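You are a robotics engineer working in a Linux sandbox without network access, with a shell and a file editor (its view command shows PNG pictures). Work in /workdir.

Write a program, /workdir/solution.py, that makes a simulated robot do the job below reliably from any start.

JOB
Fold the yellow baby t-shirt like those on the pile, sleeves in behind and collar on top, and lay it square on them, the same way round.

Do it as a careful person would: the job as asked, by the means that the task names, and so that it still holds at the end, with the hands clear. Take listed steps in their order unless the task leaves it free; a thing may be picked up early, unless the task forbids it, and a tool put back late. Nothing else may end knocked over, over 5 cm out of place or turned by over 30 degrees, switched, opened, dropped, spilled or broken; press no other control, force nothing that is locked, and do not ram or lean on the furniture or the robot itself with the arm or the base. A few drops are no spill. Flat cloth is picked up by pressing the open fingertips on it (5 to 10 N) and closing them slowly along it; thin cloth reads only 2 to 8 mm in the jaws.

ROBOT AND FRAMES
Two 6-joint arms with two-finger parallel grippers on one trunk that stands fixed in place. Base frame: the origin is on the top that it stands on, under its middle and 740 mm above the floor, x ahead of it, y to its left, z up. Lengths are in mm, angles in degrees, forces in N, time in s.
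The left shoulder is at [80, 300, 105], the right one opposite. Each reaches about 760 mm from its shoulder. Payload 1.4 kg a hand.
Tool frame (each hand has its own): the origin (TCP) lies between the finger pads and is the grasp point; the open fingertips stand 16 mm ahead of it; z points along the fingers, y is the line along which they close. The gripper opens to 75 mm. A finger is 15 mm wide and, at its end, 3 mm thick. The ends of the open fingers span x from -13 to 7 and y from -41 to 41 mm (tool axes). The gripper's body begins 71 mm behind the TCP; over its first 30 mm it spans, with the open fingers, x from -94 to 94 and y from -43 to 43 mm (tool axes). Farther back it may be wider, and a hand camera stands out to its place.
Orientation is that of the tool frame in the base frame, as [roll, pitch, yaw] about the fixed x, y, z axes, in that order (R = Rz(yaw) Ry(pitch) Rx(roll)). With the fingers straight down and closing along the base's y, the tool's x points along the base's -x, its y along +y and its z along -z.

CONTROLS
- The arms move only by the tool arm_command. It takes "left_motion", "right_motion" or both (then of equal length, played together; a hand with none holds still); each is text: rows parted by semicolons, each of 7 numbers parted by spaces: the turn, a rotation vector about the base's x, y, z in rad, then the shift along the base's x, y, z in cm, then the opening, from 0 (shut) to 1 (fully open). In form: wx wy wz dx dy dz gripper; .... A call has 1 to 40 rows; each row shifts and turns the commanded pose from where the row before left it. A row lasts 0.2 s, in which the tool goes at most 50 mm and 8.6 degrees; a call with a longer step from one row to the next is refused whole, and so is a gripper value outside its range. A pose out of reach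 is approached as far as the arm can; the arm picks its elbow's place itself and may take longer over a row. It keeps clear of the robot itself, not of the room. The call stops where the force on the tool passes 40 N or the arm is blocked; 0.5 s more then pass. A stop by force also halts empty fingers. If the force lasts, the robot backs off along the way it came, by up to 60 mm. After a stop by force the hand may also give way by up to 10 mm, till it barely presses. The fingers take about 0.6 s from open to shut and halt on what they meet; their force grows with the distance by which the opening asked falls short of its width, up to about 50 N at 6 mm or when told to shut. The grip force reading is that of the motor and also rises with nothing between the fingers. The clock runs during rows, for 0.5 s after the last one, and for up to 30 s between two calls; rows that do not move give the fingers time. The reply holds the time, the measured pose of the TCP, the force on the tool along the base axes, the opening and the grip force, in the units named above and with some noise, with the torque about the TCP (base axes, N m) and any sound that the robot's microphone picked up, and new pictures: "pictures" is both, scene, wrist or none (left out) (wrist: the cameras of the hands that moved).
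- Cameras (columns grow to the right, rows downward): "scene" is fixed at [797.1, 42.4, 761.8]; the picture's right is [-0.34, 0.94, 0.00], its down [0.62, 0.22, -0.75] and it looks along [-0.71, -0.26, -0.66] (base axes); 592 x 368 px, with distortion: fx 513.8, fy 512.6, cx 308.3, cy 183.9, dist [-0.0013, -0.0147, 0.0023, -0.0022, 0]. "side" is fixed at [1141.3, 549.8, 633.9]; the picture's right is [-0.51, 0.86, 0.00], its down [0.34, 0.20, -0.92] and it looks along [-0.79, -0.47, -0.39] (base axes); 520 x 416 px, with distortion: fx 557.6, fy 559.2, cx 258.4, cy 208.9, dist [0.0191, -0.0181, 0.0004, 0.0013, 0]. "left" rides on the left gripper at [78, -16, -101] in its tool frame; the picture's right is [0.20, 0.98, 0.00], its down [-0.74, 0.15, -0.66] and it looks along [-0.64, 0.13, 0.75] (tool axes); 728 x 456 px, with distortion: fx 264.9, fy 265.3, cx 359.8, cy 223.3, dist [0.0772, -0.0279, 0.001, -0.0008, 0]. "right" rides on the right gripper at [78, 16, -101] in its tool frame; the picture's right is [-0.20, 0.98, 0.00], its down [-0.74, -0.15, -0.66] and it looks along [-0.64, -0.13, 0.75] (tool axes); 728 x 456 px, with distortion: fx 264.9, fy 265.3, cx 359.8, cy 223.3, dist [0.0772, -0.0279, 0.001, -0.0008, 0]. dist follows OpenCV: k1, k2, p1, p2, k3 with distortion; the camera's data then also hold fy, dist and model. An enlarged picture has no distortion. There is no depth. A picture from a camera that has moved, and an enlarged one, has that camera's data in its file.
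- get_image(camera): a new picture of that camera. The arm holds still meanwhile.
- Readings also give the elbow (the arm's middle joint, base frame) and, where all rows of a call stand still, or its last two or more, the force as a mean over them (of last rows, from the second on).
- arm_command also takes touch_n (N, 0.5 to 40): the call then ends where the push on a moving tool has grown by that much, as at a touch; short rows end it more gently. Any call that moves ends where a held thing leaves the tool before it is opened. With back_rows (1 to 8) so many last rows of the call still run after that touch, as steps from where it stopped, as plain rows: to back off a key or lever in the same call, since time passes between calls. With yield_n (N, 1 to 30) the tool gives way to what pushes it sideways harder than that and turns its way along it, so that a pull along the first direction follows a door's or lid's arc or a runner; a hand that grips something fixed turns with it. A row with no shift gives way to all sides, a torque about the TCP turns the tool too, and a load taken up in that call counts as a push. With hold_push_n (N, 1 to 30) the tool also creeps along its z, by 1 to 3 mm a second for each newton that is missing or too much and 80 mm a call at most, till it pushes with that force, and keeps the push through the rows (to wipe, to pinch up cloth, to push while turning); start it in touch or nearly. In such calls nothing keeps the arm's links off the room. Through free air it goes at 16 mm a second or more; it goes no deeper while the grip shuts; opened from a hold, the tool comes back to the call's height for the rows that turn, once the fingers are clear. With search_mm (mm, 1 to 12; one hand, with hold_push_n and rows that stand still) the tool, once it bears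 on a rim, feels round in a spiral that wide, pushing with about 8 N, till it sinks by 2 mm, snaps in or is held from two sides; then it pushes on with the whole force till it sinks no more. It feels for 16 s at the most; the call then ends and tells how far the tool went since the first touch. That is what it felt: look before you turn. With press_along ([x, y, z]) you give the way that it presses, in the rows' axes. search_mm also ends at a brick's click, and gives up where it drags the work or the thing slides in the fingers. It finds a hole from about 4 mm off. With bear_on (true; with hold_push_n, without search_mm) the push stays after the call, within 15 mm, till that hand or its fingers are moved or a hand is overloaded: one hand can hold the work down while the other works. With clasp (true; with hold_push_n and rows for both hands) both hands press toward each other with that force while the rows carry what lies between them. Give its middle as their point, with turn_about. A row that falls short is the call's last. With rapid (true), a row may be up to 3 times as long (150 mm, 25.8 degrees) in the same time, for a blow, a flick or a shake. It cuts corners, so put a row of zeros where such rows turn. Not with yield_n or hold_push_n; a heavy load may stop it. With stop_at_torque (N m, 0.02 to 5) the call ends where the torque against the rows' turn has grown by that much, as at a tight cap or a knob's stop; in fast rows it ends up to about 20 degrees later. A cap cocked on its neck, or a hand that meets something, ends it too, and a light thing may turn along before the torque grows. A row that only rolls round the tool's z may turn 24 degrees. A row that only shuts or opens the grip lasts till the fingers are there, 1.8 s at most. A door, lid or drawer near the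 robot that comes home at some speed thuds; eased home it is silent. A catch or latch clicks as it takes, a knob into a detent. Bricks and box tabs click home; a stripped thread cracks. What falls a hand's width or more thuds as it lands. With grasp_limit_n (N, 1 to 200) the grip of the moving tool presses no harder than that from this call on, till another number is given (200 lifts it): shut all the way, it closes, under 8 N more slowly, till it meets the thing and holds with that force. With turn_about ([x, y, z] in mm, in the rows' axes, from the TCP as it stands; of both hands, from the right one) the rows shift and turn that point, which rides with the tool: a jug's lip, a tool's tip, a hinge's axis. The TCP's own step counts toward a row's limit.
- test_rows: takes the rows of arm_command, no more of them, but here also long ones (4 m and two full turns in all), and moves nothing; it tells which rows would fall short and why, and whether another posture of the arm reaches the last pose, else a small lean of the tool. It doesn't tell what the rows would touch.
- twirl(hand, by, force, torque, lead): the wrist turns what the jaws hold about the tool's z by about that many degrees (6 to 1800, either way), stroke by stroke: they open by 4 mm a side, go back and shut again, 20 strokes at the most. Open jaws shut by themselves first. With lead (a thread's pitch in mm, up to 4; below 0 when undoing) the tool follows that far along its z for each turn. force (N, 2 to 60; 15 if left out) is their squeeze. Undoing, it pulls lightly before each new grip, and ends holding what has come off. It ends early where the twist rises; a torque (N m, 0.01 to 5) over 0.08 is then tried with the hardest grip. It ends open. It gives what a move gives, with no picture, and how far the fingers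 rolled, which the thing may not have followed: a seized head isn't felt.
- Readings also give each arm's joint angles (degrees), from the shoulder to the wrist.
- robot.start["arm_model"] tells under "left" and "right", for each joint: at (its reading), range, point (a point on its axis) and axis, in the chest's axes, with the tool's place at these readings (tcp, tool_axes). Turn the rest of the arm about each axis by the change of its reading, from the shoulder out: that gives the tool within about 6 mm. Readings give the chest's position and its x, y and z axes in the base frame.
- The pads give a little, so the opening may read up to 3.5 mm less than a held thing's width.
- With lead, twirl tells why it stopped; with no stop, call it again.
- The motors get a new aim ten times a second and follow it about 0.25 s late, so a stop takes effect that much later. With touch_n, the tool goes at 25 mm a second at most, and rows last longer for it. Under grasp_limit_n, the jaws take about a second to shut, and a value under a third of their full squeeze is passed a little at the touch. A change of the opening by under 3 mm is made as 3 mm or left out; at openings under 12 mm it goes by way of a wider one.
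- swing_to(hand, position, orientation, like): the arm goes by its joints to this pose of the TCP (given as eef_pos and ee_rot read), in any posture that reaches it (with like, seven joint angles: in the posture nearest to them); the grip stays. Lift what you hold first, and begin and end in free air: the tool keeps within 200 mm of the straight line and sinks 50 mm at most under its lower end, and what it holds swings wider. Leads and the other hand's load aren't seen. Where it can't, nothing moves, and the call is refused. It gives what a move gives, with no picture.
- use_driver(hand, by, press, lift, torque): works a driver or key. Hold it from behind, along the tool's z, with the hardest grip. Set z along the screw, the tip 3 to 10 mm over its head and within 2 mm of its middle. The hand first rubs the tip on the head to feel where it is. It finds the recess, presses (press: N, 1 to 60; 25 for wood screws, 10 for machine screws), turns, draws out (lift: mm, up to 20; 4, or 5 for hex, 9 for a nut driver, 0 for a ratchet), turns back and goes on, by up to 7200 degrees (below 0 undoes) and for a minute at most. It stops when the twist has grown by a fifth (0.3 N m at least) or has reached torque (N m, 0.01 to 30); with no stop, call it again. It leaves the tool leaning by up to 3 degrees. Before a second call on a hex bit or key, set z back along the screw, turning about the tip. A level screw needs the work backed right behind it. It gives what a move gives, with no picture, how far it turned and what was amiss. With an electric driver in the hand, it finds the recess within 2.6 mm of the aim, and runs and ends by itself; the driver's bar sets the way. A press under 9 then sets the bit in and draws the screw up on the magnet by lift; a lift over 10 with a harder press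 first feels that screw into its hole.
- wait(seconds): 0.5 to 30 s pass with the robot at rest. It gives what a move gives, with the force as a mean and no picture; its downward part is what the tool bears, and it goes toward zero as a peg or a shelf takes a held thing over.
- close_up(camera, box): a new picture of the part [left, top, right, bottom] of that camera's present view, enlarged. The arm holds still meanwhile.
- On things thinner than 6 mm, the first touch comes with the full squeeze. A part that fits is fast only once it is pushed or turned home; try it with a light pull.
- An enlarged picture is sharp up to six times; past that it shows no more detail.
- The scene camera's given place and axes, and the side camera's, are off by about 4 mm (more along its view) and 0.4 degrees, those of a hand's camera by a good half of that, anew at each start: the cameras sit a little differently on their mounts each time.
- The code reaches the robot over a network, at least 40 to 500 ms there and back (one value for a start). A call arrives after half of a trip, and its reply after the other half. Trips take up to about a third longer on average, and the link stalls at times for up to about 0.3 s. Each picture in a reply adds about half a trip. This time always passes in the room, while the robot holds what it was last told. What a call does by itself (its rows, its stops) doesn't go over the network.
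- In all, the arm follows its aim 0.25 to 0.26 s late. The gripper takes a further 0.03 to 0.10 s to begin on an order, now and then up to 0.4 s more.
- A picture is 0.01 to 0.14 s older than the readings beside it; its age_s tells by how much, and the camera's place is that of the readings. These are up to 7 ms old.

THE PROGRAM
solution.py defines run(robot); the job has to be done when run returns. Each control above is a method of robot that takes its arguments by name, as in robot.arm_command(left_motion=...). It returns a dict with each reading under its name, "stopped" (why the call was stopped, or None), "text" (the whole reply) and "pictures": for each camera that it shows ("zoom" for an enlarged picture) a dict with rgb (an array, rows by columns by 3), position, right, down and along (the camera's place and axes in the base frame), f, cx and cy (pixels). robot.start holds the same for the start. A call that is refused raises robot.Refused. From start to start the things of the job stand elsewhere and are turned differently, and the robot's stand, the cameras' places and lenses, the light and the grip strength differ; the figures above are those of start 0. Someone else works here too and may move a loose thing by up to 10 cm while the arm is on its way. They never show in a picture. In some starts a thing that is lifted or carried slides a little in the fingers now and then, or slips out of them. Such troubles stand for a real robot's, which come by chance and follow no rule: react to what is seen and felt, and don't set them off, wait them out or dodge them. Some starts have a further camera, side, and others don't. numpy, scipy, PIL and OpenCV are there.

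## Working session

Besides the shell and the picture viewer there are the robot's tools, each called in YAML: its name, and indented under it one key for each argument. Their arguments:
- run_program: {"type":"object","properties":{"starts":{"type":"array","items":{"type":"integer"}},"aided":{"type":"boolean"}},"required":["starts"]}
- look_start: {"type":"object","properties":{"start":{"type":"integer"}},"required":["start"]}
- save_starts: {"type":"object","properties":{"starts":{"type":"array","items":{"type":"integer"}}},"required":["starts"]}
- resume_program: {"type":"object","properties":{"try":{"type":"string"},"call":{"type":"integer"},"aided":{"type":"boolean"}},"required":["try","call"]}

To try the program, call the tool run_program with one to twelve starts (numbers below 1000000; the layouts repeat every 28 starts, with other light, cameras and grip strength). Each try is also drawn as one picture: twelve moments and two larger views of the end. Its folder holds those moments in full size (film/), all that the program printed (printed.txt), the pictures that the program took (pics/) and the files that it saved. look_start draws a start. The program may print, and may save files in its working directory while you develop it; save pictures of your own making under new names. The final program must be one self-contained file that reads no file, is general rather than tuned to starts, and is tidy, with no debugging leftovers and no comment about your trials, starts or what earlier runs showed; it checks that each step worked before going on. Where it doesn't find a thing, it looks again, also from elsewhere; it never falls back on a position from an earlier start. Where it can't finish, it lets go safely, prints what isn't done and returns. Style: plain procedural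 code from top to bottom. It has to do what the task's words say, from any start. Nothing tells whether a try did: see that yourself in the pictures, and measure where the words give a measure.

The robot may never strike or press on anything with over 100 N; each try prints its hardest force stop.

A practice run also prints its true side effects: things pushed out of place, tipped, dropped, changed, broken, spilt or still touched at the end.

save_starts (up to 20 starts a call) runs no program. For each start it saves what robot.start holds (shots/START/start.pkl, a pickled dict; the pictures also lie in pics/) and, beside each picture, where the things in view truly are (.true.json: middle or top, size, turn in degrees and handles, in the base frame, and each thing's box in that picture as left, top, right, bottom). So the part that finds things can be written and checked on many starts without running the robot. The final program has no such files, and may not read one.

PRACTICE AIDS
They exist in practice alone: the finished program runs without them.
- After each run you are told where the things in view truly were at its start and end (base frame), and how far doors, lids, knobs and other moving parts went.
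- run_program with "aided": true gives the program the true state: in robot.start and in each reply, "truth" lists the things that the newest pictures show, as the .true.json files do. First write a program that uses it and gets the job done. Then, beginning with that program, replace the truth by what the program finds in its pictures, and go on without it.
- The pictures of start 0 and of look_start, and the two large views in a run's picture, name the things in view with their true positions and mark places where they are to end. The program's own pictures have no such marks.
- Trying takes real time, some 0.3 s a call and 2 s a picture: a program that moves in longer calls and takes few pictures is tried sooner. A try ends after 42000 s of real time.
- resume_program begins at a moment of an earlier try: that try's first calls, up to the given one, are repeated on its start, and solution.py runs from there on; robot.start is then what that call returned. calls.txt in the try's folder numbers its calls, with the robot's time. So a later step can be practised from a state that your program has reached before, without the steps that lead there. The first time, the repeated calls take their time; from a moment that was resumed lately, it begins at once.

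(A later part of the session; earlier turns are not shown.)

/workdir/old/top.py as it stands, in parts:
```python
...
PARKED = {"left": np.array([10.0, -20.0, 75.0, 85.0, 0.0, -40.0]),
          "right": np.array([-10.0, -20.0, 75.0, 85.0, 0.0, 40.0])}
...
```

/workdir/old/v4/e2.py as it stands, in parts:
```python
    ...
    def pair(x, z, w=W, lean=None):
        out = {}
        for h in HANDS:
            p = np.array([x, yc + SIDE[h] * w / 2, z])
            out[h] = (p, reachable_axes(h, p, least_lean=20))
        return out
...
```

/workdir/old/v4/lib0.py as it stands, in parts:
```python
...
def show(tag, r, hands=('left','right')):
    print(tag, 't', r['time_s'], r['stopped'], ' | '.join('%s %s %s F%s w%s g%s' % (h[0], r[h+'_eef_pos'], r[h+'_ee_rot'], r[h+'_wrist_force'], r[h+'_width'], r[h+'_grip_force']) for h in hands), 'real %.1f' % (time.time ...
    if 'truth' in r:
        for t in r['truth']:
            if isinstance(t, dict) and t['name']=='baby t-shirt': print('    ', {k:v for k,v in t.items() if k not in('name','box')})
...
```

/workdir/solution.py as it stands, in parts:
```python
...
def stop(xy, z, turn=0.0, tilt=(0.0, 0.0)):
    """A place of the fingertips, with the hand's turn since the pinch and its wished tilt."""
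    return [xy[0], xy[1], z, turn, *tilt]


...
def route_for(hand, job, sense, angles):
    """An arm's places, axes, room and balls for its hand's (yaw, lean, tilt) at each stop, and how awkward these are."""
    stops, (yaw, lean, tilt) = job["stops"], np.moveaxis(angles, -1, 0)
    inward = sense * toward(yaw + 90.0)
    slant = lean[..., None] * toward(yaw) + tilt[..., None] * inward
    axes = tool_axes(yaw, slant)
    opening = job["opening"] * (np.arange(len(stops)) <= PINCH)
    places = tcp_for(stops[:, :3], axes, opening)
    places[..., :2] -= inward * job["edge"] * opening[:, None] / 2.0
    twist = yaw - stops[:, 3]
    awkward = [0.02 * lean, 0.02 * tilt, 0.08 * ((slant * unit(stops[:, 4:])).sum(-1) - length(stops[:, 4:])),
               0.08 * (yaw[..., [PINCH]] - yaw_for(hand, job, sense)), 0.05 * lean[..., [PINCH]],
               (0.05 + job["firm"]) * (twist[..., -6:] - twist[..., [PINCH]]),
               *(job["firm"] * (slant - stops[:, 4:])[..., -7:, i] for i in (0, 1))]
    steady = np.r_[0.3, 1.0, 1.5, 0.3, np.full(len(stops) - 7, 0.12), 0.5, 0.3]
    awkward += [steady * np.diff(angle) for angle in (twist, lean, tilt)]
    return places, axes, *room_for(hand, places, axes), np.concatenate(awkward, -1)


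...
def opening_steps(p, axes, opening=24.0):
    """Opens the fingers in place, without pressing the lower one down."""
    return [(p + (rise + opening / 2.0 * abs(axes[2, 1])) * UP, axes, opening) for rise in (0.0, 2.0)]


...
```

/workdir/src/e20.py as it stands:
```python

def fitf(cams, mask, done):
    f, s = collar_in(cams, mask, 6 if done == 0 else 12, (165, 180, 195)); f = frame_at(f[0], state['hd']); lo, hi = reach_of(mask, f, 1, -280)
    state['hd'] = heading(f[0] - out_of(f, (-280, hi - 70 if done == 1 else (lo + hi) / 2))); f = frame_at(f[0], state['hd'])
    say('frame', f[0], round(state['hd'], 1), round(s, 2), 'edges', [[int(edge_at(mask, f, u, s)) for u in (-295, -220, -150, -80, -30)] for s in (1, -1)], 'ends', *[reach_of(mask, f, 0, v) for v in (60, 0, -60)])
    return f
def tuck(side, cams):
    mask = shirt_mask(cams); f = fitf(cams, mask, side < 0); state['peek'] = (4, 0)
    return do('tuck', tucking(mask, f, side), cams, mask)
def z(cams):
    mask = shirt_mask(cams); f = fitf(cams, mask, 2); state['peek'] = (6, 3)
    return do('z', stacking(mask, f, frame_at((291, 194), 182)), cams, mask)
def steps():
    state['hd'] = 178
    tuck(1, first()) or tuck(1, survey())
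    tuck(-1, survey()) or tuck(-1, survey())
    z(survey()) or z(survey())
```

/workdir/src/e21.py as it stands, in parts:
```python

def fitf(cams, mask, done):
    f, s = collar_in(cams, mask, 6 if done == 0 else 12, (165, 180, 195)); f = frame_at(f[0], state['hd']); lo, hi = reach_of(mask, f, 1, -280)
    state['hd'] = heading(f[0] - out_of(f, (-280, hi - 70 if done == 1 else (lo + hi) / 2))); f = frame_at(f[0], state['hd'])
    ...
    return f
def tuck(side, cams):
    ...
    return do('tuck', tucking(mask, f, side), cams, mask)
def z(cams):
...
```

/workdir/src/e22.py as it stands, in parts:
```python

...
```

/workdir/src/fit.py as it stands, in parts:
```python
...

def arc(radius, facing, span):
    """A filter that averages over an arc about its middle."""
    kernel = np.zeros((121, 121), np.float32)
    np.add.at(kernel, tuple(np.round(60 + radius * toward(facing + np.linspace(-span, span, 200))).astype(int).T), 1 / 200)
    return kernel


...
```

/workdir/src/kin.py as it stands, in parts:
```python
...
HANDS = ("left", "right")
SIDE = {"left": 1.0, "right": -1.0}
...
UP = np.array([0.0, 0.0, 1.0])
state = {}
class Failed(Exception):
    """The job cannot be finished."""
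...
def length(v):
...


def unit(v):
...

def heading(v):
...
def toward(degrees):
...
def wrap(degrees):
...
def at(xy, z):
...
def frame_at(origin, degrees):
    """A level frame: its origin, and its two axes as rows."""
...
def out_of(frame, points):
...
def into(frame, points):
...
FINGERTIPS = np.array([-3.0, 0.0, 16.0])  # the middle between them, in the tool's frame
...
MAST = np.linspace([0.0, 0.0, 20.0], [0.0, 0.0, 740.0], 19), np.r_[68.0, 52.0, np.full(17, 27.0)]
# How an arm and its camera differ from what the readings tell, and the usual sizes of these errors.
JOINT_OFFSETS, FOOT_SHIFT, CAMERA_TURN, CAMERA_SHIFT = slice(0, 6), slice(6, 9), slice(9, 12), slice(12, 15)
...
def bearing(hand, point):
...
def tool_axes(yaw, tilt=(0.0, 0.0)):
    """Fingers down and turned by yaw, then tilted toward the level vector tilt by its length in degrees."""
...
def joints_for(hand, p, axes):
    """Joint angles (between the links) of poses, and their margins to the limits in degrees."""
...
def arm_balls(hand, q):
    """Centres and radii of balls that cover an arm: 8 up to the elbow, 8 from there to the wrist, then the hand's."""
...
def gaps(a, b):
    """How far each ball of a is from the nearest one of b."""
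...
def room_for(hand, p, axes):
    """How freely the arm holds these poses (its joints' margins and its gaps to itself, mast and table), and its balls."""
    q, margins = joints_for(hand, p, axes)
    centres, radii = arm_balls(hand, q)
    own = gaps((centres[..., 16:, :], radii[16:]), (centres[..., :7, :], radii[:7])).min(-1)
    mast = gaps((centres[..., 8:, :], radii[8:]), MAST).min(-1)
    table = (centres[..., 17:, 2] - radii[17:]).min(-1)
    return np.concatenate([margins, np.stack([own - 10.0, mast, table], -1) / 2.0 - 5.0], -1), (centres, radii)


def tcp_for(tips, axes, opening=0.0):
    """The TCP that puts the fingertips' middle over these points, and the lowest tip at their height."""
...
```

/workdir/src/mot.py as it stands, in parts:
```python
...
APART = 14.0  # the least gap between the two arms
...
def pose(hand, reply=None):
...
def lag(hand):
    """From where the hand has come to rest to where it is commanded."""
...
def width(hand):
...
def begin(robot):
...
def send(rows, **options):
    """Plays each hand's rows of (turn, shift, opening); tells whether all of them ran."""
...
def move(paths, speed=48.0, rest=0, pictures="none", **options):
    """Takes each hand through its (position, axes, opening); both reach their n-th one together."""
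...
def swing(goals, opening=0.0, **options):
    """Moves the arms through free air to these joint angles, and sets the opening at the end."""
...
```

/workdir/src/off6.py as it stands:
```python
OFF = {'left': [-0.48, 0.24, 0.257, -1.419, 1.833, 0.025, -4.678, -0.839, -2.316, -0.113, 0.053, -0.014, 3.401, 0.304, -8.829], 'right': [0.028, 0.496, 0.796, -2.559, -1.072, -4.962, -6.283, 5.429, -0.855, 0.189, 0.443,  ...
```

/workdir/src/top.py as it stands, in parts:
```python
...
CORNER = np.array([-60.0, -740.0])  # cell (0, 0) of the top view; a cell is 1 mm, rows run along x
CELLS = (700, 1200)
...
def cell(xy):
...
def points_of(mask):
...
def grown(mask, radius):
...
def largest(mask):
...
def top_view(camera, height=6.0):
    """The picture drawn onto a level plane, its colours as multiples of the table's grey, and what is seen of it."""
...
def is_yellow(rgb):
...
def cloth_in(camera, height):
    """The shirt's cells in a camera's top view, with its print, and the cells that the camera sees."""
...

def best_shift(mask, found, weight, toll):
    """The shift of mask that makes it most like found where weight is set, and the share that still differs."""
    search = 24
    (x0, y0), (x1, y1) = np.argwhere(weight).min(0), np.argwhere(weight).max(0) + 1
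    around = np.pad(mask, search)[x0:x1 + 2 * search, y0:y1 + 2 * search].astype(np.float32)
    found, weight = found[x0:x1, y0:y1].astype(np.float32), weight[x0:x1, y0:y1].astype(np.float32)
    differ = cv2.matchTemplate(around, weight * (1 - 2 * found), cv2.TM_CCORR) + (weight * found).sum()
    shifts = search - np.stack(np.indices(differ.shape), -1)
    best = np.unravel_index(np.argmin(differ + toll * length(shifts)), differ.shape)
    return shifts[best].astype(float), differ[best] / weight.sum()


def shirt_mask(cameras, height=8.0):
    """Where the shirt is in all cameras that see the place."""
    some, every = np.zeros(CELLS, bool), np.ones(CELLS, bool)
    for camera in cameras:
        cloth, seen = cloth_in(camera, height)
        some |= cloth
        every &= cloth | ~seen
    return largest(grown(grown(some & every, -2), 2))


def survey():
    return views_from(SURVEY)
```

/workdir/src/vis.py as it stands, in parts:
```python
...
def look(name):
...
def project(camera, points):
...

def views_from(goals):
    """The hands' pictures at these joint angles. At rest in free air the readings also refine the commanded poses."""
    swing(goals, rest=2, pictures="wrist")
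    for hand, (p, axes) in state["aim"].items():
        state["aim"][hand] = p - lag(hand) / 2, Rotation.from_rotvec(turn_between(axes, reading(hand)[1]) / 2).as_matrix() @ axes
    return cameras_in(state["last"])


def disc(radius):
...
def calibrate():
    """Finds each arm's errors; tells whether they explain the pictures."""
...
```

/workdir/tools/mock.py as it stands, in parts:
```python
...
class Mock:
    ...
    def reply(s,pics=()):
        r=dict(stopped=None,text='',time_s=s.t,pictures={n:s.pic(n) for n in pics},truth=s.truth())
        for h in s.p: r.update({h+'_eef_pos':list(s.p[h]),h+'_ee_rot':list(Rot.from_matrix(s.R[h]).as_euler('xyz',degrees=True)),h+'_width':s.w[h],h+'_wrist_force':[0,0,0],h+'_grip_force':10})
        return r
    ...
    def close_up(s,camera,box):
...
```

View /workdir/view/a.png

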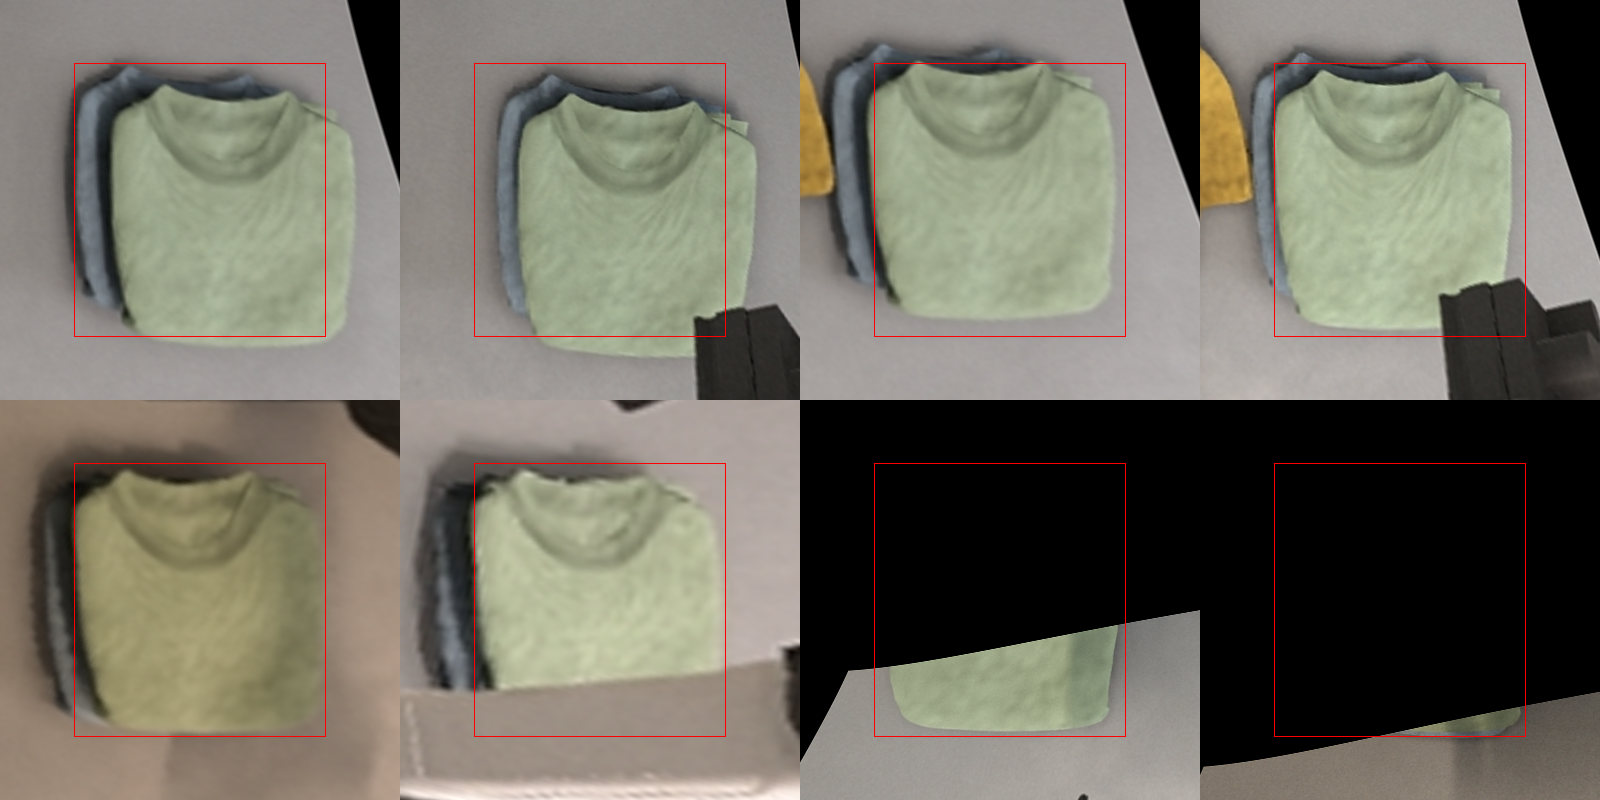

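```bash
cd /workdir; mkdir -p old/v5; cp src/* old/v5/; rm src/e18.py src/e19.py src/e20.py src/e21.py src/e22.py src/ex.py
python3 - <<'EOF'
s=open('src/top.py').read()
i=s.index('def best_shift'); j=s.index('def shirt_mask')
s=s[:i]+s[j:s.index('def survey')].rstrip()+'\n'
open('src/top.py','w').write(s)
s=open('src/kin.py').read()
s=s.replace('''    table = (centres[..., 17:, 2] - radii[17:]).min(-1)
''','''    table = (np.minimum(centres[..., 2], FARTHEST - centres[..., 0]) - radii)[..., 17:].min(-1)
''').replace('''# How an arm and''','''FARTHEST = 575.0  # no hand goes farther ahead, where a wall may stand
# How an arm and''')
open('src/kin.py','w').write(s)
old=open('src/fit.py').read()
collar=old[old.index('def arc('):]
open('src/fit.py','w').write('''

# ---------------------------------------------------------------- shapes

# The flat t-shirt as (u, v): u runs from the hem to the collar, v from the middle to the side.
SHIRT_LENGTH, HALF_WIDTH = 325.0, 122.0
SIDES = (1.0, -1.0)
PILE_HEIGHT = 40.0


def box(frame, u, v):
    """The cells between these limits of a frame's two coordinates."""
    corners = out_of(frame, [(u[0], v[0]), (u[1], v[0]), (u[1], v[1]), (u[0], v[1])]) - CORNER
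    return cv2.fillConvexPoly(np.zeros(CELLS, np.uint8), np.round(8 * corners[:, ::-1]).astype(np.int32), 1, shift=3) > 0


def extent(mask, frame, axis, place):
    """The least and the greatest coordinate of the mask along one axis of the frame, at this place on the other."""
    points = into(frame, points_of(mask))
    off = np.abs(points[:, 1 - axis] - place)
    return np.percentile(points[off < off.min() + 5.0, axis], [0.3, 99.7])


def edge_at(mask, frame, u, side):
    return (side * extent(mask, frame, 1, u)).max()


def corners_of(mask):
    """The outline's corners on the table, counter-clockwise: (point, direction into the cloth, angle)."""
    rim = max(cv2.findContours(mask.astype(np.uint8), cv2.RETR_EXTERNAL, cv2.CHAIN_APPROX_NONE)[0], key=len)
    rim = ndimage.gaussian_filter1d(rim[:, 0, ::-1] + CORNER, 2.0, axis=0, mode="wrap")
    before, after = unit(np.roll(rim, 40, 0) - rim), unit(np.roll(rim, -40, 0) - rim)
    angles = (heading(before) - heading(after)) % 360.0
    sharpest = (angles == ndimage.minimum_filter1d(angles, 61, mode="wrap")) & (angles < 150.0)
    return [(rim[i], unit(before[i] + after[i]), angles[i]) for i in np.flatnonzero(sharpest & (rim[:, 0] < state["edge"] + 8.0))]


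def hem_in(mask):
    """The frame in the middle of an end that is as wide, straight and square as the hem, or None."""
    found = []
    for (a, _, one), (b, _, other) in itertools.permutations(corners_of(mask), 2):
        if abs(length(a - b) / 2 - HALF_WIDTH + 5.0) < 18.0 and max(abs(one - 93.0), abs(other - 93.0)) < 35.0:
            frame = frame_at((a + b) / 2, heading(b - a) + 90.0)
            bends = [extent(mask, frame, 0, v)[0] for v in (-75.0, -25.0, 25.0, 75.0)]
            sides = [edge_at(mask, frame, u, side) - HALF_WIDTH + 3.0 for u in (35.0, 75.0) for side in SIDES]
            slope, start = np.polyfit((-75.0, -25.0, 25.0, 75.0), bends, 1)
            found.append((max(np.abs(bends).max(), 0.7 * np.abs(sides).max()),
                          frame_at(out_of(frame, (start, 0.0)), heading(frame[1][0]) - np.degrees(slope))))
    misfit, frame = min(found, key=lambda hem: hem[0], default=(np.inf, None))
    return frame if misfit < 20.0 else None


def shows_print(cameras, mask):
    rgb, seen = top_view(cameras[0])
    return (grown(mask, -3) & seen & ~is_yellow(rgb) & (rgb[..., 1] > 0.9)).sum() > 900


def table_edge(camera):
    """How far ahead the table's grey top ends."""
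    rgb, seen = top_view(camera, 0.0)
    (x0, y0), (_, y1) = cell([350.0, -300.0]), cell([350.0, 40.0])
    grey = np.abs(np.log(rgb[..., 0] / rgb[..., 2])) < 0.18
    bare = seen & ~is_yellow(rgb)
    other = (bare & ~grey)[x0:, y0:y1].sum(1) > (bare & grey)[x0:, y0:y1].sum(1)
    return min(350.0 + np.argmax(np.r_[other, True]), FARTHEST)


def pile_cells(camera):
    """The cells of the pile's pale green top in a camera's view, and those in which it would show."""
    rgb, seen = top_view(camera, PILE_HEIGHT - 2.0)
    red, green, blue = np.moveaxis(cv2.GaussianBlur(rgb, (0, 0), 1.5), -1, 0)
    seen = seen & ~grown(is_yellow(rgb), 5)
    return grown(grown((green > 1.04 * red) & (green > 1.04 * blue) & (green > 0.5) & seen, -3), 3), seen


def fitted_box(found, seen, size, frame):
    """The frame near this one in which a box of that size covers the found cells best, and the share that differs."""
    def misfit(x):
        return ((box(frame_at(x[:2], x[2]), *np.outer(size, (-0.5, 0.5))) ^ found) & seen).sum() / max(found.sum(), 1)

    start = np.r_[frame[0], heading(frame[1][0])]
    simplex = start + np.vstack([np.zeros(3), np.diag([15.0, 15.0, 5.0])])
    fit = minimize(misfit, start, method="Nelder-Mead", options=dict(initial_simplex=simplex, xatol=0.3, fatol=1e-3))
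    return frame_at(fit.x[:2], fit.x[2]), fit.fun


def pile_in(camera):
    """The frame in the middle of the pile, pointing to its collar, and its length and width; None unless all of it shows."""
    found, seen = pile_cells(camera)
    found = ndimage.binary_fill_holes(largest(grown(grown(found, 6), -6)))
    if not 15000 < found.sum() < 36000 or (grown(found, 4) & ~seen).sum() > 300:
        return None
    middle, _, turn = cv2.minAreaRect(points_of(found).astype(np.float32))
    light = cv2.GaussianBlur(np.log(top_view(camera, PILE_HEIGHT - 2.0)[0].sum(2)), (0, 0), 2.0)
    grooves = np.maximum(cv2.morphologyEx(light, cv2.MORPH_BLACKHAT, disc(11)) - 0.03, 1e-6) * grown(found, -12)
    collar = heading(ndimage.center_of_mass(grooves) + CORNER - middle)
    frame = frame_at(middle, turn + 90.0 * np.round(wrap(collar - turn) / 90.0))
    size = np.sqrt(12.0) * into(frame, points_of(found)).std(0)
    return fitted_box(found, seen, size, frame)[0], size


'''+collar)
EOF
cat > src/act.py <<'EOF'


# ---------------------------------------------------------------- planning a pinch and a carry

SCOOP = 0.2  # this tilt for each mm of cloth sets the outer finger on the table while the inner one is on the cloth
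PINCH = 2  # the number of the stop at which the fingers close


def stop(xy, z, turn=0.0, tilt=(0.0, 0.0)):
    """A place of the fingertips, with the hand's turn since the pinch and its wished tilt."""
    return [xy[0], xy[1], z, turn, *tilt]


def floor_at(spot):
    return PILE_HEIGHT * (np.abs(into(state["pile"], spot)) < state["pile size"] / 2 + 15.0).all()


def action(spots, inwards, ways, opening=44.0, slack=25.0, thick=10.0, brush=0.0, edge=True):
    """A job for each spot: pinch there, closing along inward give or take slack, and carry along the stops of way.

    With edge the inner finger is set on the spot; without, the fingers close on it from the two sides.
    The opened fingers leave along their length, after brushing over the cloth by brush.
    """
    stops = [np.array([stop(spot, floor_at(spot) + z) for spot in spots]) for z in (thick + 65.0, thick + 14.0, 0.0, 14.0)]
    marks = [PINCH]
    for goal in np.swapaxes(np.array(ways, float), 0, 1):
        count = max(length((goal - stops[-1])[:, :3]).max() / 110.0, np.abs(goal - stops[-1])[:, 3].max() / 25.0)
        stops += list(np.linspace(stops[-1], goal, int(count) + 2)[1:])
        marks.append(len(stops) - 1)
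    for share, rise in ((0.2, 10.0), (1.0, 55.0)):
        stops.append(goal + [stop(-brush * unit(tilt) - share * tilt, rise) for tilt in goal[:, 4:]])
    return [dict(number=i, spot=np.asarray(spots[i], float), inward=unit(inwards[i]), stops=own, marks=marks,
                 opening=opening, slack=slack, thick=thick, edge=edge) for i, own in enumerate(np.swapaxes(stops, 0, 1))]


def yaw_for(hand, job, sense):
    way = bearing(hand, job["spot"])
    return way + wrap(heading(job["inward"]) - 90.0 * (sense + 1 - job["edge"]) - way)


def route_for(hand, job, sense, angles):
    """An arm's places, axes, room and balls for its hand's (yaw, lean, tilt) at each stop, and how awkward these are."""
    stops, (yaw, lean, tilt) = job["stops"], np.moveaxis(angles, -1, 0)
    inward = sense * toward(yaw + 90.0)
    slant = lean[..., None] * toward(yaw) + tilt[..., None] * inward
    axes = tool_axes(yaw, slant)
    opening = job["opening"] * (np.arange(len(stops)) <= PINCH)
    places = tcp_for(stops[:, :3], axes, opening)
    places[..., :2] -= inward * job["edge"] * opening[:, None] / 2.0
    twist = yaw - stops[:, 3]
    awkward = [0.02 * lean, 0.02 * tilt, 0.08 * ((slant * unit(stops[:, 4:])).sum(-1) - length(stops[:, 4:])),
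               0.08 * (yaw[..., [PINCH]] - yaw_for(hand, job, sense)), 0.05 * lean[..., [PINCH]],
               0.05 * (twist[..., -6:] - twist[..., [PINCH]])]
    steady = np.r_[0.3, 1.0, 1.5, 0.3, np.full(len(stops) - 7, 0.12), 0.5, 0.3]
    awkward += [steady * np.diff(angle) for angle in (twist, lean, tilt)]
    return places, axes, *room_for(hand, places, axes), np.concatenate(awkward, -1)


def planned(jobs, senses):
    """The plan for these jobs of the hands with the least awkward angles that leave the arms room, or None."""
    count = len(next(iter(jobs.values()))["stops"])
    if len(jobs) == 2 and unit((jobs["left"]["stops"] - jobs["right"]["stops"])[:, :2])[:, 1].min() < -0.75:
        return None
    start, free = np.zeros((2, len(jobs), count, 3))
    for i, (hand, job) in enumerate(jobs.items()):
        ways, yaw = bearing(hand, job["stops"]), yaw_for(hand, job, senses[i])
        if abs(yaw - ways[PINCH]) > 112.0 + job["slack"]:
            return None
        rolls = np.clip(yaw + job["stops"][:, 3] - ways, -100.0, 100.0)
        start[i], free[i] = np.c_[ways + rolls, 20.0 * toward(-rolls) * [1.0, senses[i]]], (100.0, 80.0, 80.0)
        start[i, PINCH], free[i, PINCH] = (yaw, 0.0, SCOOP * job["thick"] * job["edge"]), (job["slack"], 45.0, 0.1)

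    def judged(x):
        angles = x.reshape(-1, *start.shape)
        routes = [route_for(hand, jobs[hand], senses[i], angles[:, i]) for i, hand in enumerate(jobs)]
        balls = [route[3] for route in routes] + [arm_balls(hand, PARKED[hand]) for hand in HANDS if hand not in jobs]
        room = np.concatenate([route[2] for route in routes] + [(gaps(*balls) - APART) / 2.0], -1).reshape(len(angles), -1)
        return np.concatenate([2.0 * np.maximum(0.0, 5.5 - room)] + [route[4] for route in routes], -1), room, routes

    def slopes(x):
        faults = judged(np.vstack([x, x + 0.01 * np.eye(len(x))]))[0]
        return (faults[1:] - faults[0]).T / 0.01

    limits = (start - free).ravel(), (start + free).ravel()
    fit = least_squares(lambda x: judged(x)[0][0], start.ravel(), slopes, limits, ftol=3e-3, max_nfev=40)
    _, room, routes = judged(fit.x)
    note_why(list(jobs), senses, round(fit.cost), room.reshape(count, -1).min(1).round(), room.reshape(count, -1).argmin(1))
    if room.min() < 1.5:
        return None
    return dict(cost=fit.cost, jobs=jobs, senses=senses, routes={hand: (own[0][0], own[1][0]) for hand, own in zip(jobs, routes)})


def first_plan(actions):
    """The best plan, with either hand in either job, for the first of these actions that has one; else None."""
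    for jobs in actions:
        plans = [planned(dict(zip(hands, jobs)), senses) for hands in itertools.permutations(HANDS, len(jobs))
                 for senses in itertools.product(SIDES, repeat=len(jobs))]
        if any(plans):
            return min(filter(None, plans), key=lambda plan: plan["cost"])
    return None


def replanned(plan, actions):
    """The plan for the first of these actions that the hands can do with the same grips; else None."""
    plans = (planned({hand: jobs[job["number"]] for hand, job in plan["jobs"].items()}, plan["senses"]) for jobs in actions)
    return next(filter(None, plans), None)


# ---------------------------------------------------------------- pinching and carrying

def holds(hand):
    return width(hand) > 1.0 and state["last"][hand + "_grip_force"] > 3.5


def opening_steps(p, axes, opening):
    """Opens the fingers in place, without pressing the lower one down."""
    return [(p + (rise + opening / 2.0 * abs(axes[2, 1])) * UP, axes, opening) for rise in (0.0, 2.0)]


def let_go(hands):
    paths = {}
    for hand in hands:
        p, axes = pose(hand)
        paths[hand] = opening_steps(p, axes, 40.0) + [(p + 45.0 * UP, axes, 40.0)]
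    move(paths)


def pinch(jobs, routes, deeper):
    """Presses the open fingertips on the cloth and closes them along it."""
    def over(hand, shift):
        places, axes = routes[hand]
        return places[PINCH] + shift + at(deeper * jobs[hand]["inward"], 0.0), axes[PINCH], jobs[hand]["opening"]

    if not (move({hand: [over(hand, (job["thick"] + 14.0) * UP)] for hand, job in jobs.items()})
            and move({hand: [over(hand, at(0.8 * lag(hand), z)) for z in (14.0, 0.0)] for hand in jobs})):
        return
    rows = {}
    for hand, job in jobs.items():
        wide, count = job["opening"], round(job["opening"] / 12.0)
        along = at(routes[hand][1][PINCH, :, 1], 0.0)
        along *= 1.0 if along[:2] @ job["inward"] > 0 else -1.0
        rows[hand] = [(np.zeros(3), 0.5 * along * side, wide) for side in (-1, 1) * 2]
        rows[hand] += [(np.zeros(3), (0.45 * wide / count if job["edge"] and i < count else 1.2 * (-1) ** i) * along,
                        max(0.0, 1.0 - (i + 1) / count) * wide) for i in range(count + 1)]
    if not send(rows, hold_push_n=9.0, press_along=[0, 0, -1]):
        move({hand: [(pose(hand)[0] + rise * UP, pose(hand)[1], 0.0) for rise in (1.0, 2.0, 3.0)] for hand in jobs})


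def grab(plan, mask):
    """Goes over the plan's spots and, if the shirt still lies as in mask, pinches them; tells whether all hands hold."""
    jobs, routes = plan["jobs"], plan["routes"]
    keep(plan, mask)
    goals = {hand: joints_for(hand, places[0], axes[0])[0] for hand, (places, axes) in routes.items()}
    for camera in views_from({**PARKED, **goals}, max(job["opening"] for job in jobs.values())):
        cloth, seen = cloth_in(camera, 8.0)
        say("  gone", camera["hand"], (grown(mask, -14) & seen & ~cloth).sum(), (grown(mask, -14) & seen).sum())
    for deeper in (0.0, 5.0, -3.0):
        pinch(jobs, routes, deeper)
        jobs = {hand: job for hand, job in jobs.items() if not holds(hand)}
        if not jobs:
            return True
        say("MISSED", *jobs)
        let_go(jobs)
    let_go(routes)
    return False


def follow(plan, numbers):
    """Carries the cloth through these stops, also if some of it slips out; tells whether all hands still hold it."""
    routes, numbers = plan["routes"], list(numbers)
    for attempt in range(4):
        if not numbers or move({hand: [(places[i], axes[i], 0.0) for i in numbers] for hand, (places, axes) in routes.items()}):
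            return all(map(holds, routes))
        nearest = np.argmin(sum(length(places[numbers] - pose(hand)[0]) for hand, (places, _) in routes.items()))
        numbers = numbers[nearest + 1:]
    return False


def carry(plan, first=0, last=-1):
    """Carries the cloth from one stop of the action's way to another; 0 is the pinch."""
    marks = next(iter(plan["jobs"].values()))["marks"]
    return follow(plan, range(marks[first] + 1, marks[last] + 1))


def finish(plan, first=0):
    """Carries the cloth to the end of the way and lets go; tells whether it was held till then."""
    held = carry(plan, first)
    if not move({hand: opening_steps(places[-3], axes[-3], 24.0) + [(places[i], axes[i], 24.0) for i in (-2, -1)]
                 for hand, (places, axes) in plan["routes"].items()}):
        let_go(plan["routes"])
    say("  held", held)
    return held
EOF
python3 - <<'EOF'
s=open('/workdir/src/vis.py').read()
s=s.replace("def views_from(goals):","def views_from(goals, opening=0.0):").replace('swing(goals, rest=2, pictures="wrist")','swing(goals, opening, rest=2, pictures="wrist")')
open('/workdir/src/vis.py','w').write(s)
EOF
cat > src/fold.py <<'EOF'


# ---------------------------------------------------------------- looking

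SURVEY = {"left": np.array([-27.0, 7.0, 33.0, 88.0, -30.0, -105.0]),
          "right": np.array([-6.0, -9.0, 63.0, 88.0, 52.0, 88.0])}
ASIDE = {"left": np.array([27.0, -32.0, 73.0, 92.0, -24.0, -105.0]),
         "right": np.array([-27.0, -19.0, 62.0, 92.0, -36.0, -105.0])}


def find_shirt(height=8.0):
    """The cameras that show the shirt, and its cells."""
    for postures in (SURVEY, ASIDE, SURVEY):
        cameras = state["cameras"] = views_from(postures)
        mask = shirt_mask(cameras, height)
        if mask.sum() > 6000:
            return cameras, mask
    raise Failed("the yellow t-shirt is not to be seen")


def find_pile():
    for postures in (ASIDE, SURVEY, PARKED):
        cameras = views_from(postures) + [look("scene")] * (postures is PARKED)
        keep_views("pile", cameras)
        for found in filter(None, map(pile_in, cameras)):
            state["pile"], state["pile size"] = found
            say("PILE", found[0][0], heading(found[0][1][0]), found[1])
            return
    raise Failed("the pile of folded shirts is not to be seen")


def lane(half):
    """The y about which something of this half width lies clear of the pile, and in reach of both hands."""
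    y = state["pile"][0][1]
    return np.clip(y - 100.0 - half, -140.0, -70.0) if y > -100.0 else np.clip(y + 100.0 + half, -100.0, 0.0)


# ---------------------------------------------------------------- spreading the shirt out

def laying(spots, inwards, apart, hang, end, line, run, **grip):
    """Lifts the shirt till it hangs, turns the spots' line, and draws it down over the length run to the frame end."""
    middle = np.mean(spots, 0)
    turn = wrap(line - heading(spots[0] - spots[-1])) * (len(spots) - 1)
    hub, top = out_of(end, [(min(run, 190.0), 0.0), (run, 0.0)])
    close = length(spots[0] - spots[-1])
    way = [(0.85 * middle + 0.15 * hub, 80.0, 0.0, close, 0.0), ((middle + hub) / 2, 0.85 * hang, 0.4, close, 0.0),
           (hub, hang + 30.0, 1.0, close, 0.0), (top, hang + 15.0, 1.0, apart, 0.0),
           (out_of(end, (0.7 * run, 0.0)), hang - 45.0, 1.0, apart, 0.0),
           (out_of(end, (45.0, 0.0)), 35.0, 1.0, apart, 0.0), (end[0], 8.0, 1.0, apart, 10.0)]
    return action(spots, inwards, [[stop(xy + gap / 2 * toward(heading(spot - middle) + share * turn), z, share * turn, tilt * end[1][0])
                                    for xy, z, share, gap, tilt in way] for spot in spots], brush=10.0, **grip)


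def longest_run(end):
    return min(state["edge"] + 70.0, FARTHEST - 55.0) - end[0][0]


def spreadings(corners, apart=None):
    """Ways to lift the shirt by one or two corners, and to lay it down toward the robot with them that far apart."""
    spots, inwards = [point + 16.0 * inward for point, inward, _ in corners], [inward for _, inward, _ in corners]
    apart = apart or length(spots[0] - spots[-1])
    end = frame_at((190.0, lane(apart / 2 + 30.0)), 0.0)
    lines = sorted((90.0, -90.0), key=lambda line: abs(wrap(line - heading(spots[0] - spots[-1]))))
    return (laying(spots, inwards, apart, 310.0, end, line, longest_run(end), opening=52.0, slack=80.0, thick=30.0, edge=False)
            for line in lines[:len(spots)])


def stretch():
    """Draws the hands apart till the cloth between them is taut; tells how far apart the fingertips then are."""
    poses = {hand: pose(hand) for hand in HANDS}
    room = max(400.0 - length(poses["left"][0] - poses["right"][0]), 4.0) / 2
    move({hand: [(p + [0.0, SIDE[hand] * room, 0.0], axes, 0.0)] for hand, (p, axes) in poses.items()}, speed=8.0, touch_n=5.0)
    left, right = (p + axes @ FINGERTIPS for p, axes in map(pose, HANDS))
    return length(left - right)


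def spread(mask):
    """Shakes out the shirt by two corners, above all by the one that hung lowest the last time."""
    middle, held = points_of(mask).mean(0), state["held"]

    def promise(corner):
        point, _, angle = corner
        for place, worth in held:
            if length(point - place) < 55.0:
                return worth
        return (point[0] - held[0][0][0] if held else length(point - middle)) + 0.7 * (120.0 - angle)

    def worth(corners):
        fresh = [all(length(point - place) > 55.0 for place, _ in held) for point, _, _ in corners]
        apart = length(corners[0][0] - corners[-1][0])
        return sum(map(promise, corners)) + 2.0 * min(apart, 200.0) + 0.2 * apart - 500.0 * (not any(fresh))

    corners = corners_of(mask)
    pairs = [pair for pair in itertools.combinations(corners, 2) if length(pair[0][0] - pair[1][0]) > 140.0]
    for chosen in sorted(pairs, key=worth, reverse=True)[:8] + sorted(zip(corners), key=worth, reverse=True):
        plan = first_plan(spreadings(chosen))
        if plan:
            break
    else:
        raise Failed("no corner of the shirt is in reach")
    say("SPREAD", [(c[0].round(), round(c[2]), round(promise(c))) for c in chosen])
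    if not grab(plan, mask):
        state["held"] = held + [(point, -100.0) for point, _, _ in chosen]
        return
    if carry(plan, 0, 3) and len(chosen) == 2:
        plan = replanned(plan, spreadings(chosen, stretch() - 14.0)) or plan
    finish(plan, 3)
    state["held"] = [(job["stops"][-3, :2], 0.7 * promise(chosen[job["number"]])) for job in plan["jobs"].values()]


def folding_place():
    """Where the hem is to lie: the body clear of the pile, and turned away from it as far as the sleeve needs."""
    y = lane(HALF_WIDTH + 15.0)
    short = np.clip(y + 300.0 - state["pile"][0][1], 0.0, 60.0) * (state["pile"][0][1] > y)
    return frame_at((np.clip(state["edge"] - SHIRT_LENGTH - 10.0, 130.0 + 0.3 * short, 160.0), y), -short / 4.0)


def lay_by_hem(mask, hem, face_up):
    """Lays the shirt face down at the folding place or, where that needs too great a turn, part of the way round.

    Tells whether it was laid at the folding place.
    """
    spots = []
    for side in SIDES[::-1] if face_up else SIDES:
        v = side * (edge_at(mask, hem, 24.0, side) - 24.0)
        spots.append(out_of(hem, (extent(mask, hem, 0, v)[0] + 22.0, v)))
    apart, inwards, place = length(spots[0] - spots[1]) + 2.0, [hem[1][0]] * 2, folding_place()
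    end, aside = (out_of(place, (18.0, 0.0)), place[1]), frame_at((285.0, lane(0.0) + 50.0), -90.0)
    ways = [(end, heading(end[1][1]), longest_run(end) - less) for less in (0.0, 40.0)]
    plan = direct = first_plan(laying(spots, inwards, apart, 303.0, *way, slack=45.0) for way in ways)
    plan = plan or first_plan(laying(spots, inwards, apart, 303.0, aside, 0.0, run, slack=45.0) for run in (230.0, 180.0, 130.0))
    say("HEM", hem[0], round(heading(hem[1][0])), "up" * face_up, "direct" if direct else "turn" if plan else "none")
    if not plan:
        spread(mask)
    elif grab(plan, mask):
        finish(plan)
        state["held"] = [(job["stops"][-3, :2], -100.0) for job in plan["jobs"].values()]
    return bool(direct)


def flat_frame(mask, hem):
    """The frame of the shirt if it lies flat with its sleeves out and its collar ahead, else None."""
    rows = np.array([30.0, 70.0, 110.0, 150.0])
    edges = np.array([extent(mask, hem, 1, u) for u in rows])
    slope, start = np.polyfit(rows, edges.mean(1), 1)
    frame = frame_at(out_of(hem, (0.0, start + 30.0 * slope)), heading(hem[1][0]) + np.degrees(slope) / 2)
    ends = [out_of(frame, (extent(mask, frame, 0, v)[1], v)) for v in (-85.0, -42.0, 0.0, 42.0, 85.0)]
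    short = [(u - into(frame, end)[0]) * (end[0] < state["edge"] - 12.0) for u, end in zip((304, 325, 315, 325, 304), ends)]
    sleeves = [(side * into(frame, points_of(mask))[:, 1]).max() for side in SIDES]
    say("  flat?", frame[0], round(heading(frame[1][0])), "widths", np.ptp(edges, axis=1), "short", np.array(short), "sleeves", np.array(sleeves))
    flat = np.ptp(edges, axis=1).min() > 2 * HALF_WIDTH - 22.0 and max(short) < 22.0 and min(sleeves) > 142.0
    return frame if flat and abs(heading(frame[1][0])) < 30.0 else None


def flatten():
    """Works on the shirt till it lies flat and face down; gives its cells and its frame."""
    lays = 0
    for step in range(24):
        cameras, mask = find_shirt()
        hem, face_up = hem_in(mask), shows_print(cameras, mask)
        frame = hem and not face_up and flat_frame(mask, hem)
        if frame and all(first_plan(side_folds(mask, frame, side)) for side in SIDES):
            return mask, frame
        if hem and lays < 6:
            lays += 1 + 2 * lay_by_hem(mask, hem, face_up)
        else:
            spread(mask)
            lays = 0
    raise Failed("the shirt does not come to lie flat")


# ---------------------------------------------------------------- folding and stacking

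CREASE = 86.0  # from the shirt's middle line to where a side is turned over


def side_folds(mask, frame, side):
    """Ways to turn one side of the body, with its sleeve, onto the back."""
    points = into(frame, points_of(mask)) * [1.0, side]
    points = points[points[:, 0] > 170.0]
    cuff = points[points[:, 1] > points[:, 1].max() - 30.0, 0].mean()
    out = side * frame[1][1]
    for low in (26.0, 45.0, 65.0):
        near, far = (edge_at(mask, frame, u, side) - 22.0 for u in (low, cuff))
        arm, end = far - CREASE, 157.0 - near
        body = [(low, near - 6, 25, 0), (low, near - 16, 40, 0), (low, end + 14, 52, 0), (low, end - 1, 48, 10),
                (low, end - 8, 35, 25), (low, end, 14, 35)]
        sleeve = [(cuff, far - 4, 25, 0), (cuff, far - 22, 50, 0), (cuff, CREASE + 10, arm + 15, 0),
                  (cuff - 2, CREASE - 0.45 * arm, 0.85 * arm + 13, 10), (cuff - 4, CREASE - arm + 8, 45, 25),
                  (cuff - 4, CREASE - arm + 6, 20, 35)]
        ways = [[stop(out_of(frame, (u, side * v)), z, 0.0, tilt * out) for u, v, z, tilt in way] for way in (body, sleeve)]
        yield action(out_of(frame, [(low, side * near), (cuff, side * far)]), [-out, -out], ways, slack=30.0)


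def half_folds(mask, frame):
    """Ways to turn the hem of the narrowed shirt over onto its shoulders."""
    hem, chest = extent(mask, frame, 1, 28.0), extent(mask, frame, 1, 250.0)
    for inset in (24.0, 17.0):
        spots, ways = [], []
        for v in hem + [inset, -inset]:
            start, end = extent(mask, frame, 0, v)[0] + 24.0, SHIRT_LENGTH - 38.0
            spots.append(out_of(frame, (start, v)))
            arch = [(0.02, 0.2, 0.0), (0.14, 0.4, 0.0), (0.5, 0.47, 5.0), (0.78, 0.37, 15.0), (0.94, 0.23, 25.0), (1.0, 0.1, 35.0)]
            ways.append([stop(out_of(frame, (start + share * (end - start), v + share * (chest - hem).mean())),
                              rise * (end - start), 0.0, -tilt * frame[1][0]) for share, rise, tilt in arch])
        yield action(spots, [frame[1][0]] * 2, ways, opening=48.0, thick=18.0)


def fold(mask, frame):
    """Folds the flat shirt into a packet that lies face down; gives its cells, or None if a fold went wrong."""
    for side in SIDES:
        plan = first_plan(side_folds(mask, frame, side))
        say("SIDE", side)
        if not (plan and grab(plan, mask) and finish(plan)):
            return None
        mask = find_shirt(10.0)[1]
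        edges = np.array([edge_at(mask, frame, u, side) for u in range(20, 290, 38)])
        say("  edges", edges, np.array([edge_at(mask, frame, u, -side) for u in range(20, 290, 38)]), extent(mask, frame, 0, 0.0))
        if np.abs(edges - 75.0).max() > 25.0:
            return None
    plan = first_plan(half_folds(mask, frame))
    say("HALF")
    if not (plan and grab(plan, mask) and finish(plan)):
        return None
    return find_shirt(18.0)[1]


def packet_in(mask, way):
    """The frame in the middle of a packet's closed end that points about this way, its length and width, and how well it fills them."""
    middle, _, turn = cv2.minAreaRect(points_of(mask).astype(np.float32))
    frame = frame_at(middle, turn + 90.0 * np.round(wrap(way - turn) / 90.0))
    frame = fitted_box(mask, True, np.sqrt(12.0) * into(frame, points_of(mask)).std(0), frame)[0]
    size = np.ptp(np.percentile(into(frame, points_of(mask)), [0.2, 99.8], axis=0), axis=0)
    return (out_of(frame, (extent(mask, frame, 0, 0.0)[0], 0.0)), frame[1]), size, mask.sum() / size.prod()


def turnings(mask, packet, long, goal, floor):
    """Ways to lift a packet by the corners of its closed end, and to lay it down turned over, with its collar ahead in goal."""
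    turn = wrap(heading(-goal[1][0]) - heading(packet[1][0]))
    corners = extent(mask, packet, 1, 35.0) + [24.0, -24.0]
    spots = out_of(packet, [(extent(mask, packet, 0, v)[0] + 32.0, v) for v in corners])
    end, high = 26.0 - long / 2, floor + long + 15.0
    for over in (95.0, 80.0, 65.0, 50.0, 35.0, 20.0):
        short = max(80.0 - over, 0.0)
        way = [(out_of(packet, (u, corners.mean())), z, 0.0, 0.0) for u, z in ((35.0, 100.0), (80.0, long + 25.0))]
        way += [(out_of(goal, (a, 0.0)), z, turn, tilt) for a, z, tilt in (
            (over, high, 0.0), (over - 30.0, high - 42.0, 0.0), (end + 62.0 - short, floor + 90.0, 10.0),
            (end + 20.0 - 0.7 * short, floor + 52.0, 25.0), (end - 0.2 * short, floor + 26.0, 35.0))]
        ways = [[stop(xy + v * toward(heading(packet[1][1]) + turned), z, turned, tilt * goal[1][0]) for xy, z, turned, tilt in way]
                for v in corners - corners.mean()]
        yield action(spots, [packet[1][0]] * 2, ways, opening=56.0, slack=8.0, thick=30.0)


def follow_pile(cameras):
    """Notes where the pile stands now, from pictures that show only a part of it."""
    found, seen = max(map(pile_cells, cameras), key=lambda cells: largest(cells[0]).sum())
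    frame, misfit = fitted_box(found & box(state["pile"], (-200, 200), (-200, 200)), seen, state["pile size"], state["pile"])
    say("  pile now", frame[0], heading(frame[1][0]), misfit, found.sum())
    keep_views("hover", cameras)


def stack(mask, way):
    """Turns the packet over onto the pile; tells whether it got there."""
    packet, size, fill = packet_in(mask, way)
    say("PACKET", packet[0], heading(packet[1][0]), size, fill)
    plan = first_plan(turnings(mask, packet, size[0], state["pile"], PILE_HEIGHT))
    if not (plan and grab(plan, mask)):
        return False
    carry(plan, 0, 3)
    follow_pile([look(hand) for hand in HANDS])
    return finish(plan, 3)
EOF
cat > src/dbg.py <<'EOF'

import time, pickle, json, traceback
np.set_printoptions(precision=0, suppress=True, linewidth=200)
T0 = time.time()
def say(*a):
    with open('log.txt', 'a') as f: print(*[round(float(x), 2) if isinstance(x, (float, np.floating)) else x for x in a], file=f)
def log(rows, options, r):
    s = ' | '.join('%s %s lag%s F%s w%.1f/%d' % (h[0], np.round(pose(h)[0] + pose(h)[1] @ FINGERTIPS).astype(int), np.round(lag(h)).astype(int), np.round(r[h + '_wrist_force']).astype(int), width(h), r[h + '_grip_force']) for h in rows)
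    keys = tuple(k + ':' for k in r if 'reach' not in k and 'sound' not in k) + ('left joints allow', 'right joints allow')
    extra = [l for l in r['text'].split('\n') if l.strip() and not l.startswith(keys)]
    say('  t%.1f real%.0f n%d %s %s %s' % (r['time_s'], time.time() - T0, len(next(iter(rows.values()))), s, 'PUSH' * ('hold_push_n' in options), ('!! ' + ' '.join(extra)[:300]) * bool(extra)))
    note(r)
def note(r):
    for t in r.get('truth', []) or []:
        if t['name'] == 'baby t-shirt': state['truth'] = t
def note_why(*a): state['why'] = state.get('why', [])[-30:] + [a]
def why():
    for w in state.pop('why', []): say('WHY', *w)
def shown(rgb, mask=None, marks=()):
    im = np.clip(rgb * 125, 0, 255).astype(np.uint8).copy()
    if mask is not None: im[mask & ~grown(mask, -1)] = (255, 0, 255)
    for k, m in enumerate(marks):
        c = cell(m); cv2.circle(im, (int(c[1]), int(c[0])), 5, [(255, 0, 0), (0, 0, 255), (0, 255, 0), (0, 255, 255), (255, 255, 255), (0, 0, 0)][k % 6], -1)
    (x0, y0), (x1, y1) = cell([60, -400]), cell([540, 240])
    return im[x0:x1, y0:y1][::-1, ::-1]
def keep_views(tag, cameras, **more):
    n = state['kept'] = state.get('kept', 0) + 1; name = 'top%02d_%s' % (n, tag)
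    pickle.dump(dict(cameras=cameras, state={k: v for k, v in state.items() if k not in ('robot', 'last', 'why', 'cameras')}, time=state['last']['time_s'], **more), open(name + '.pkl', 'wb'))
    return name
def keep(plan, mask):
    tag = traceback.extract_stack()[-3].name if plan else 'end'; jobs = [plan['jobs'][h] for h in HANDS if h in plan['jobs']] if plan else []
    name = keep_views(tag, state['cameras'], plan=plan)
    cv2.imwrite(name + '.png', shown(top_view(state['cameras'][0])[0], mask, [j['spot'] for j in jobs] + [j['stops'][-3, :2] for j in jobs])[:, :, ::-1])
    t = state.get('truth')
    say('KEPT', name, 't', state['last']['time_s'], 'area', int(mask.sum()), 'cost', plan and round(plan['cost']), t and [np.round(t[k]).astype(int).tolist() for k in ('own_corners', 'neck', 'top_z')] or '')
def zoom(point, size, cam='side'):
    if cam not in state['robot'].start['pictures'] and state['robot'].start['time_s'] < 1: cam = 'scene'
    c = look(cam); u, v = project(c, point); r = size / 2 * c['lens'][0, 0] / length(point - c['position']); h, w = c['rgb'].shape[:2]
    u, v = np.clip(u, r * 1.25, w - r * 1.25), np.clip(v, r, h - r)
    return state['robot'].close_up(camera=cam, box=[int(u - r * 1.25), int(v - r), int(u + r * 1.25), int(v + r)])
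EOF
cat > src/main0.py <<'EOF'

def run(robot):
    begin(robot)
    try:
        say('CAL', calibrate()); find_pile(); state['held'] = []
        state['edge'] = table_edge(views_from(SURVEY)[0]); say('EDGE', state['edge'])
        mask, frame = flatten()
        mask = fold(mask, frame)
        if mask is not None and stack(mask, heading(frame[1][0])):
            keep_views('done', views_from(ASIDE)); zoom(at(state['pile'][0], 50), 230)
    except Failed as e: print(e); why()
    keep(None, find_shirt()[1]); print('real', int(time.time() - T0))
EOF
cat > tools/L.py <<'EOF'
import numpy as np, pickle, sys, cv2, glob, json, os
exec(''.join(open('/workdir/src/'+f+'.py').read() for f in ('kin','mot','vis','top','fit','act','fold','dbg','off6')))
state['errors']={h:np.array(OFF[h]) for h in HANDS}
state.update(edge=485., pile=frame_at((291,194),182), held=[]); state['pile size']=np.array([160.,150])
def say(*a): print(*[round(float(x), 2) if isinstance(x, (float, np.floating)) else x for x in a])
def load(name):
    D=pickle.load(open(glob.glob('/workdir/runs/'+name+'*.pkl')[0],'rb')); state.update(D.get('state',{})); state['cameras']=D['cameras']; return D
def montage(T,n,out='a'):
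    T=list(T)
    while len(T)%n: T.append(0*T[0])
    cv2.imwrite('/workdir/view/%s.png'%out,np.vstack([np.hstack(T[i:i+n]) for i in range(0,len(T),n)])[:,:,::-1])
EOF
cat > /tmp/t1.py <<'EOF'
exec(open('/workdir/tools/L.py').read())
for s in (0,1,2,3,4,5,6,7,8,9,10,14):
    out=[]
    for k in range(1,7):
        D=pickle.load(open(glob.glob('/workdir/runs/008_start%d/top0%d*.pkl'%(s,k))[0],'rb')); cams=D['cameras']
        try:
            if k==1: state['edge']=table_edge(cams[0]); out.append(state['edge'])
            m=shirt_mask(cams[:1]); h=hem_in(m)
            out.append((k,len(corners_of(m)),h and int(heading(h[1][0])),'up'*int(shows_print(cams,m))))
        except Exception as e: out.append(repr(e)[:30])
    print(s,out)
EOF
python3 /tmp/t1.py
```

```text
0 [np.float64(467.0), (1, 6, None, ''), (2, 6, 162, ''), (3, 5, None, ''), (4, 5, -175, ''), (5, 4, None, ''), (6, 7, 84, 'up')]
1 [np.float64(512.0), (1, 5, None, ''), (2, 7, None, ''), (3, 6, None, ''), (4, 4, None, ''), (5, 4, None, ''), (6, 5, None, '')]
2 [np.float64(466.0), (1, 4, None, ''), (2, 4, None, ''), (3, 5, None, ''), (4, 6, 173, ''), (5, 5, None, 'up'), (6, 5, 86, '')]
3 [np.float64(527.0), (1, 6, None, ''), (2, 4, None, ''), (3, 5, None, ''), (4, 5, 99, 'up'), (5, 5, None, 'up'), (6, 5, None, 'up')]
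4 [np.float64(468.0), (1, 5, None, ''), (2, 6, None, ''), (3, 5, None, ''), (4, 6, None, 'up'), (5, 4, None, 'up'), (6, 3, None, 'up')]
5 [np.float64(444.0), (1, 5, None, ''), (2, 4, 178, ''), (3, 5, None, 'up'), (4, 4, -176, ''), (5, 7, None, 'up'), (6, 5, -172, '')]
6 [np.float64(488.0), (1, 6, None, ''), (2, 5, None, ''), (3, 5, None, ''), (4, 5, 178, ''), (5, 6, None, 'up'), (6, 7, None, 'up')]
7 [575.0, (1, 6, None, ''), (2, 5, None, 'up'), (3, 4, None, ''), (4, 5, None, ''), (5, 7, None, ''), (6, 7, None, '')]
8 [np.float64(453.0), (1, 4, None, ''), (2, 7, None, ''), (3, 5, None, 'up'), (4, 3, None, 'up'), (5, 4, None, 'up'), (6, 5, None, '')]
9 [np.float64(482.0), (1, 6, None, ''), (2, 4, -135, ''), (3, 5, None, ''), (4, 4, None, ''), (5, 4, -167, ''), (6, 8, None, 'up')]
10 [np.float64(425.0), (1, 4, None, ''), (2, 7, None, ''), (3, 4, None, 'up'), (4, 6, 172, ''), (5, 6, -15, ''), (6, 4, None, '')]
14 [575.0, (1, 6, None, ''), (2, 5, None, ''), (3, 5, None, ''), (4, 5, None, ''), (5, 4, None, ''), (6, 5, None, '')]
```

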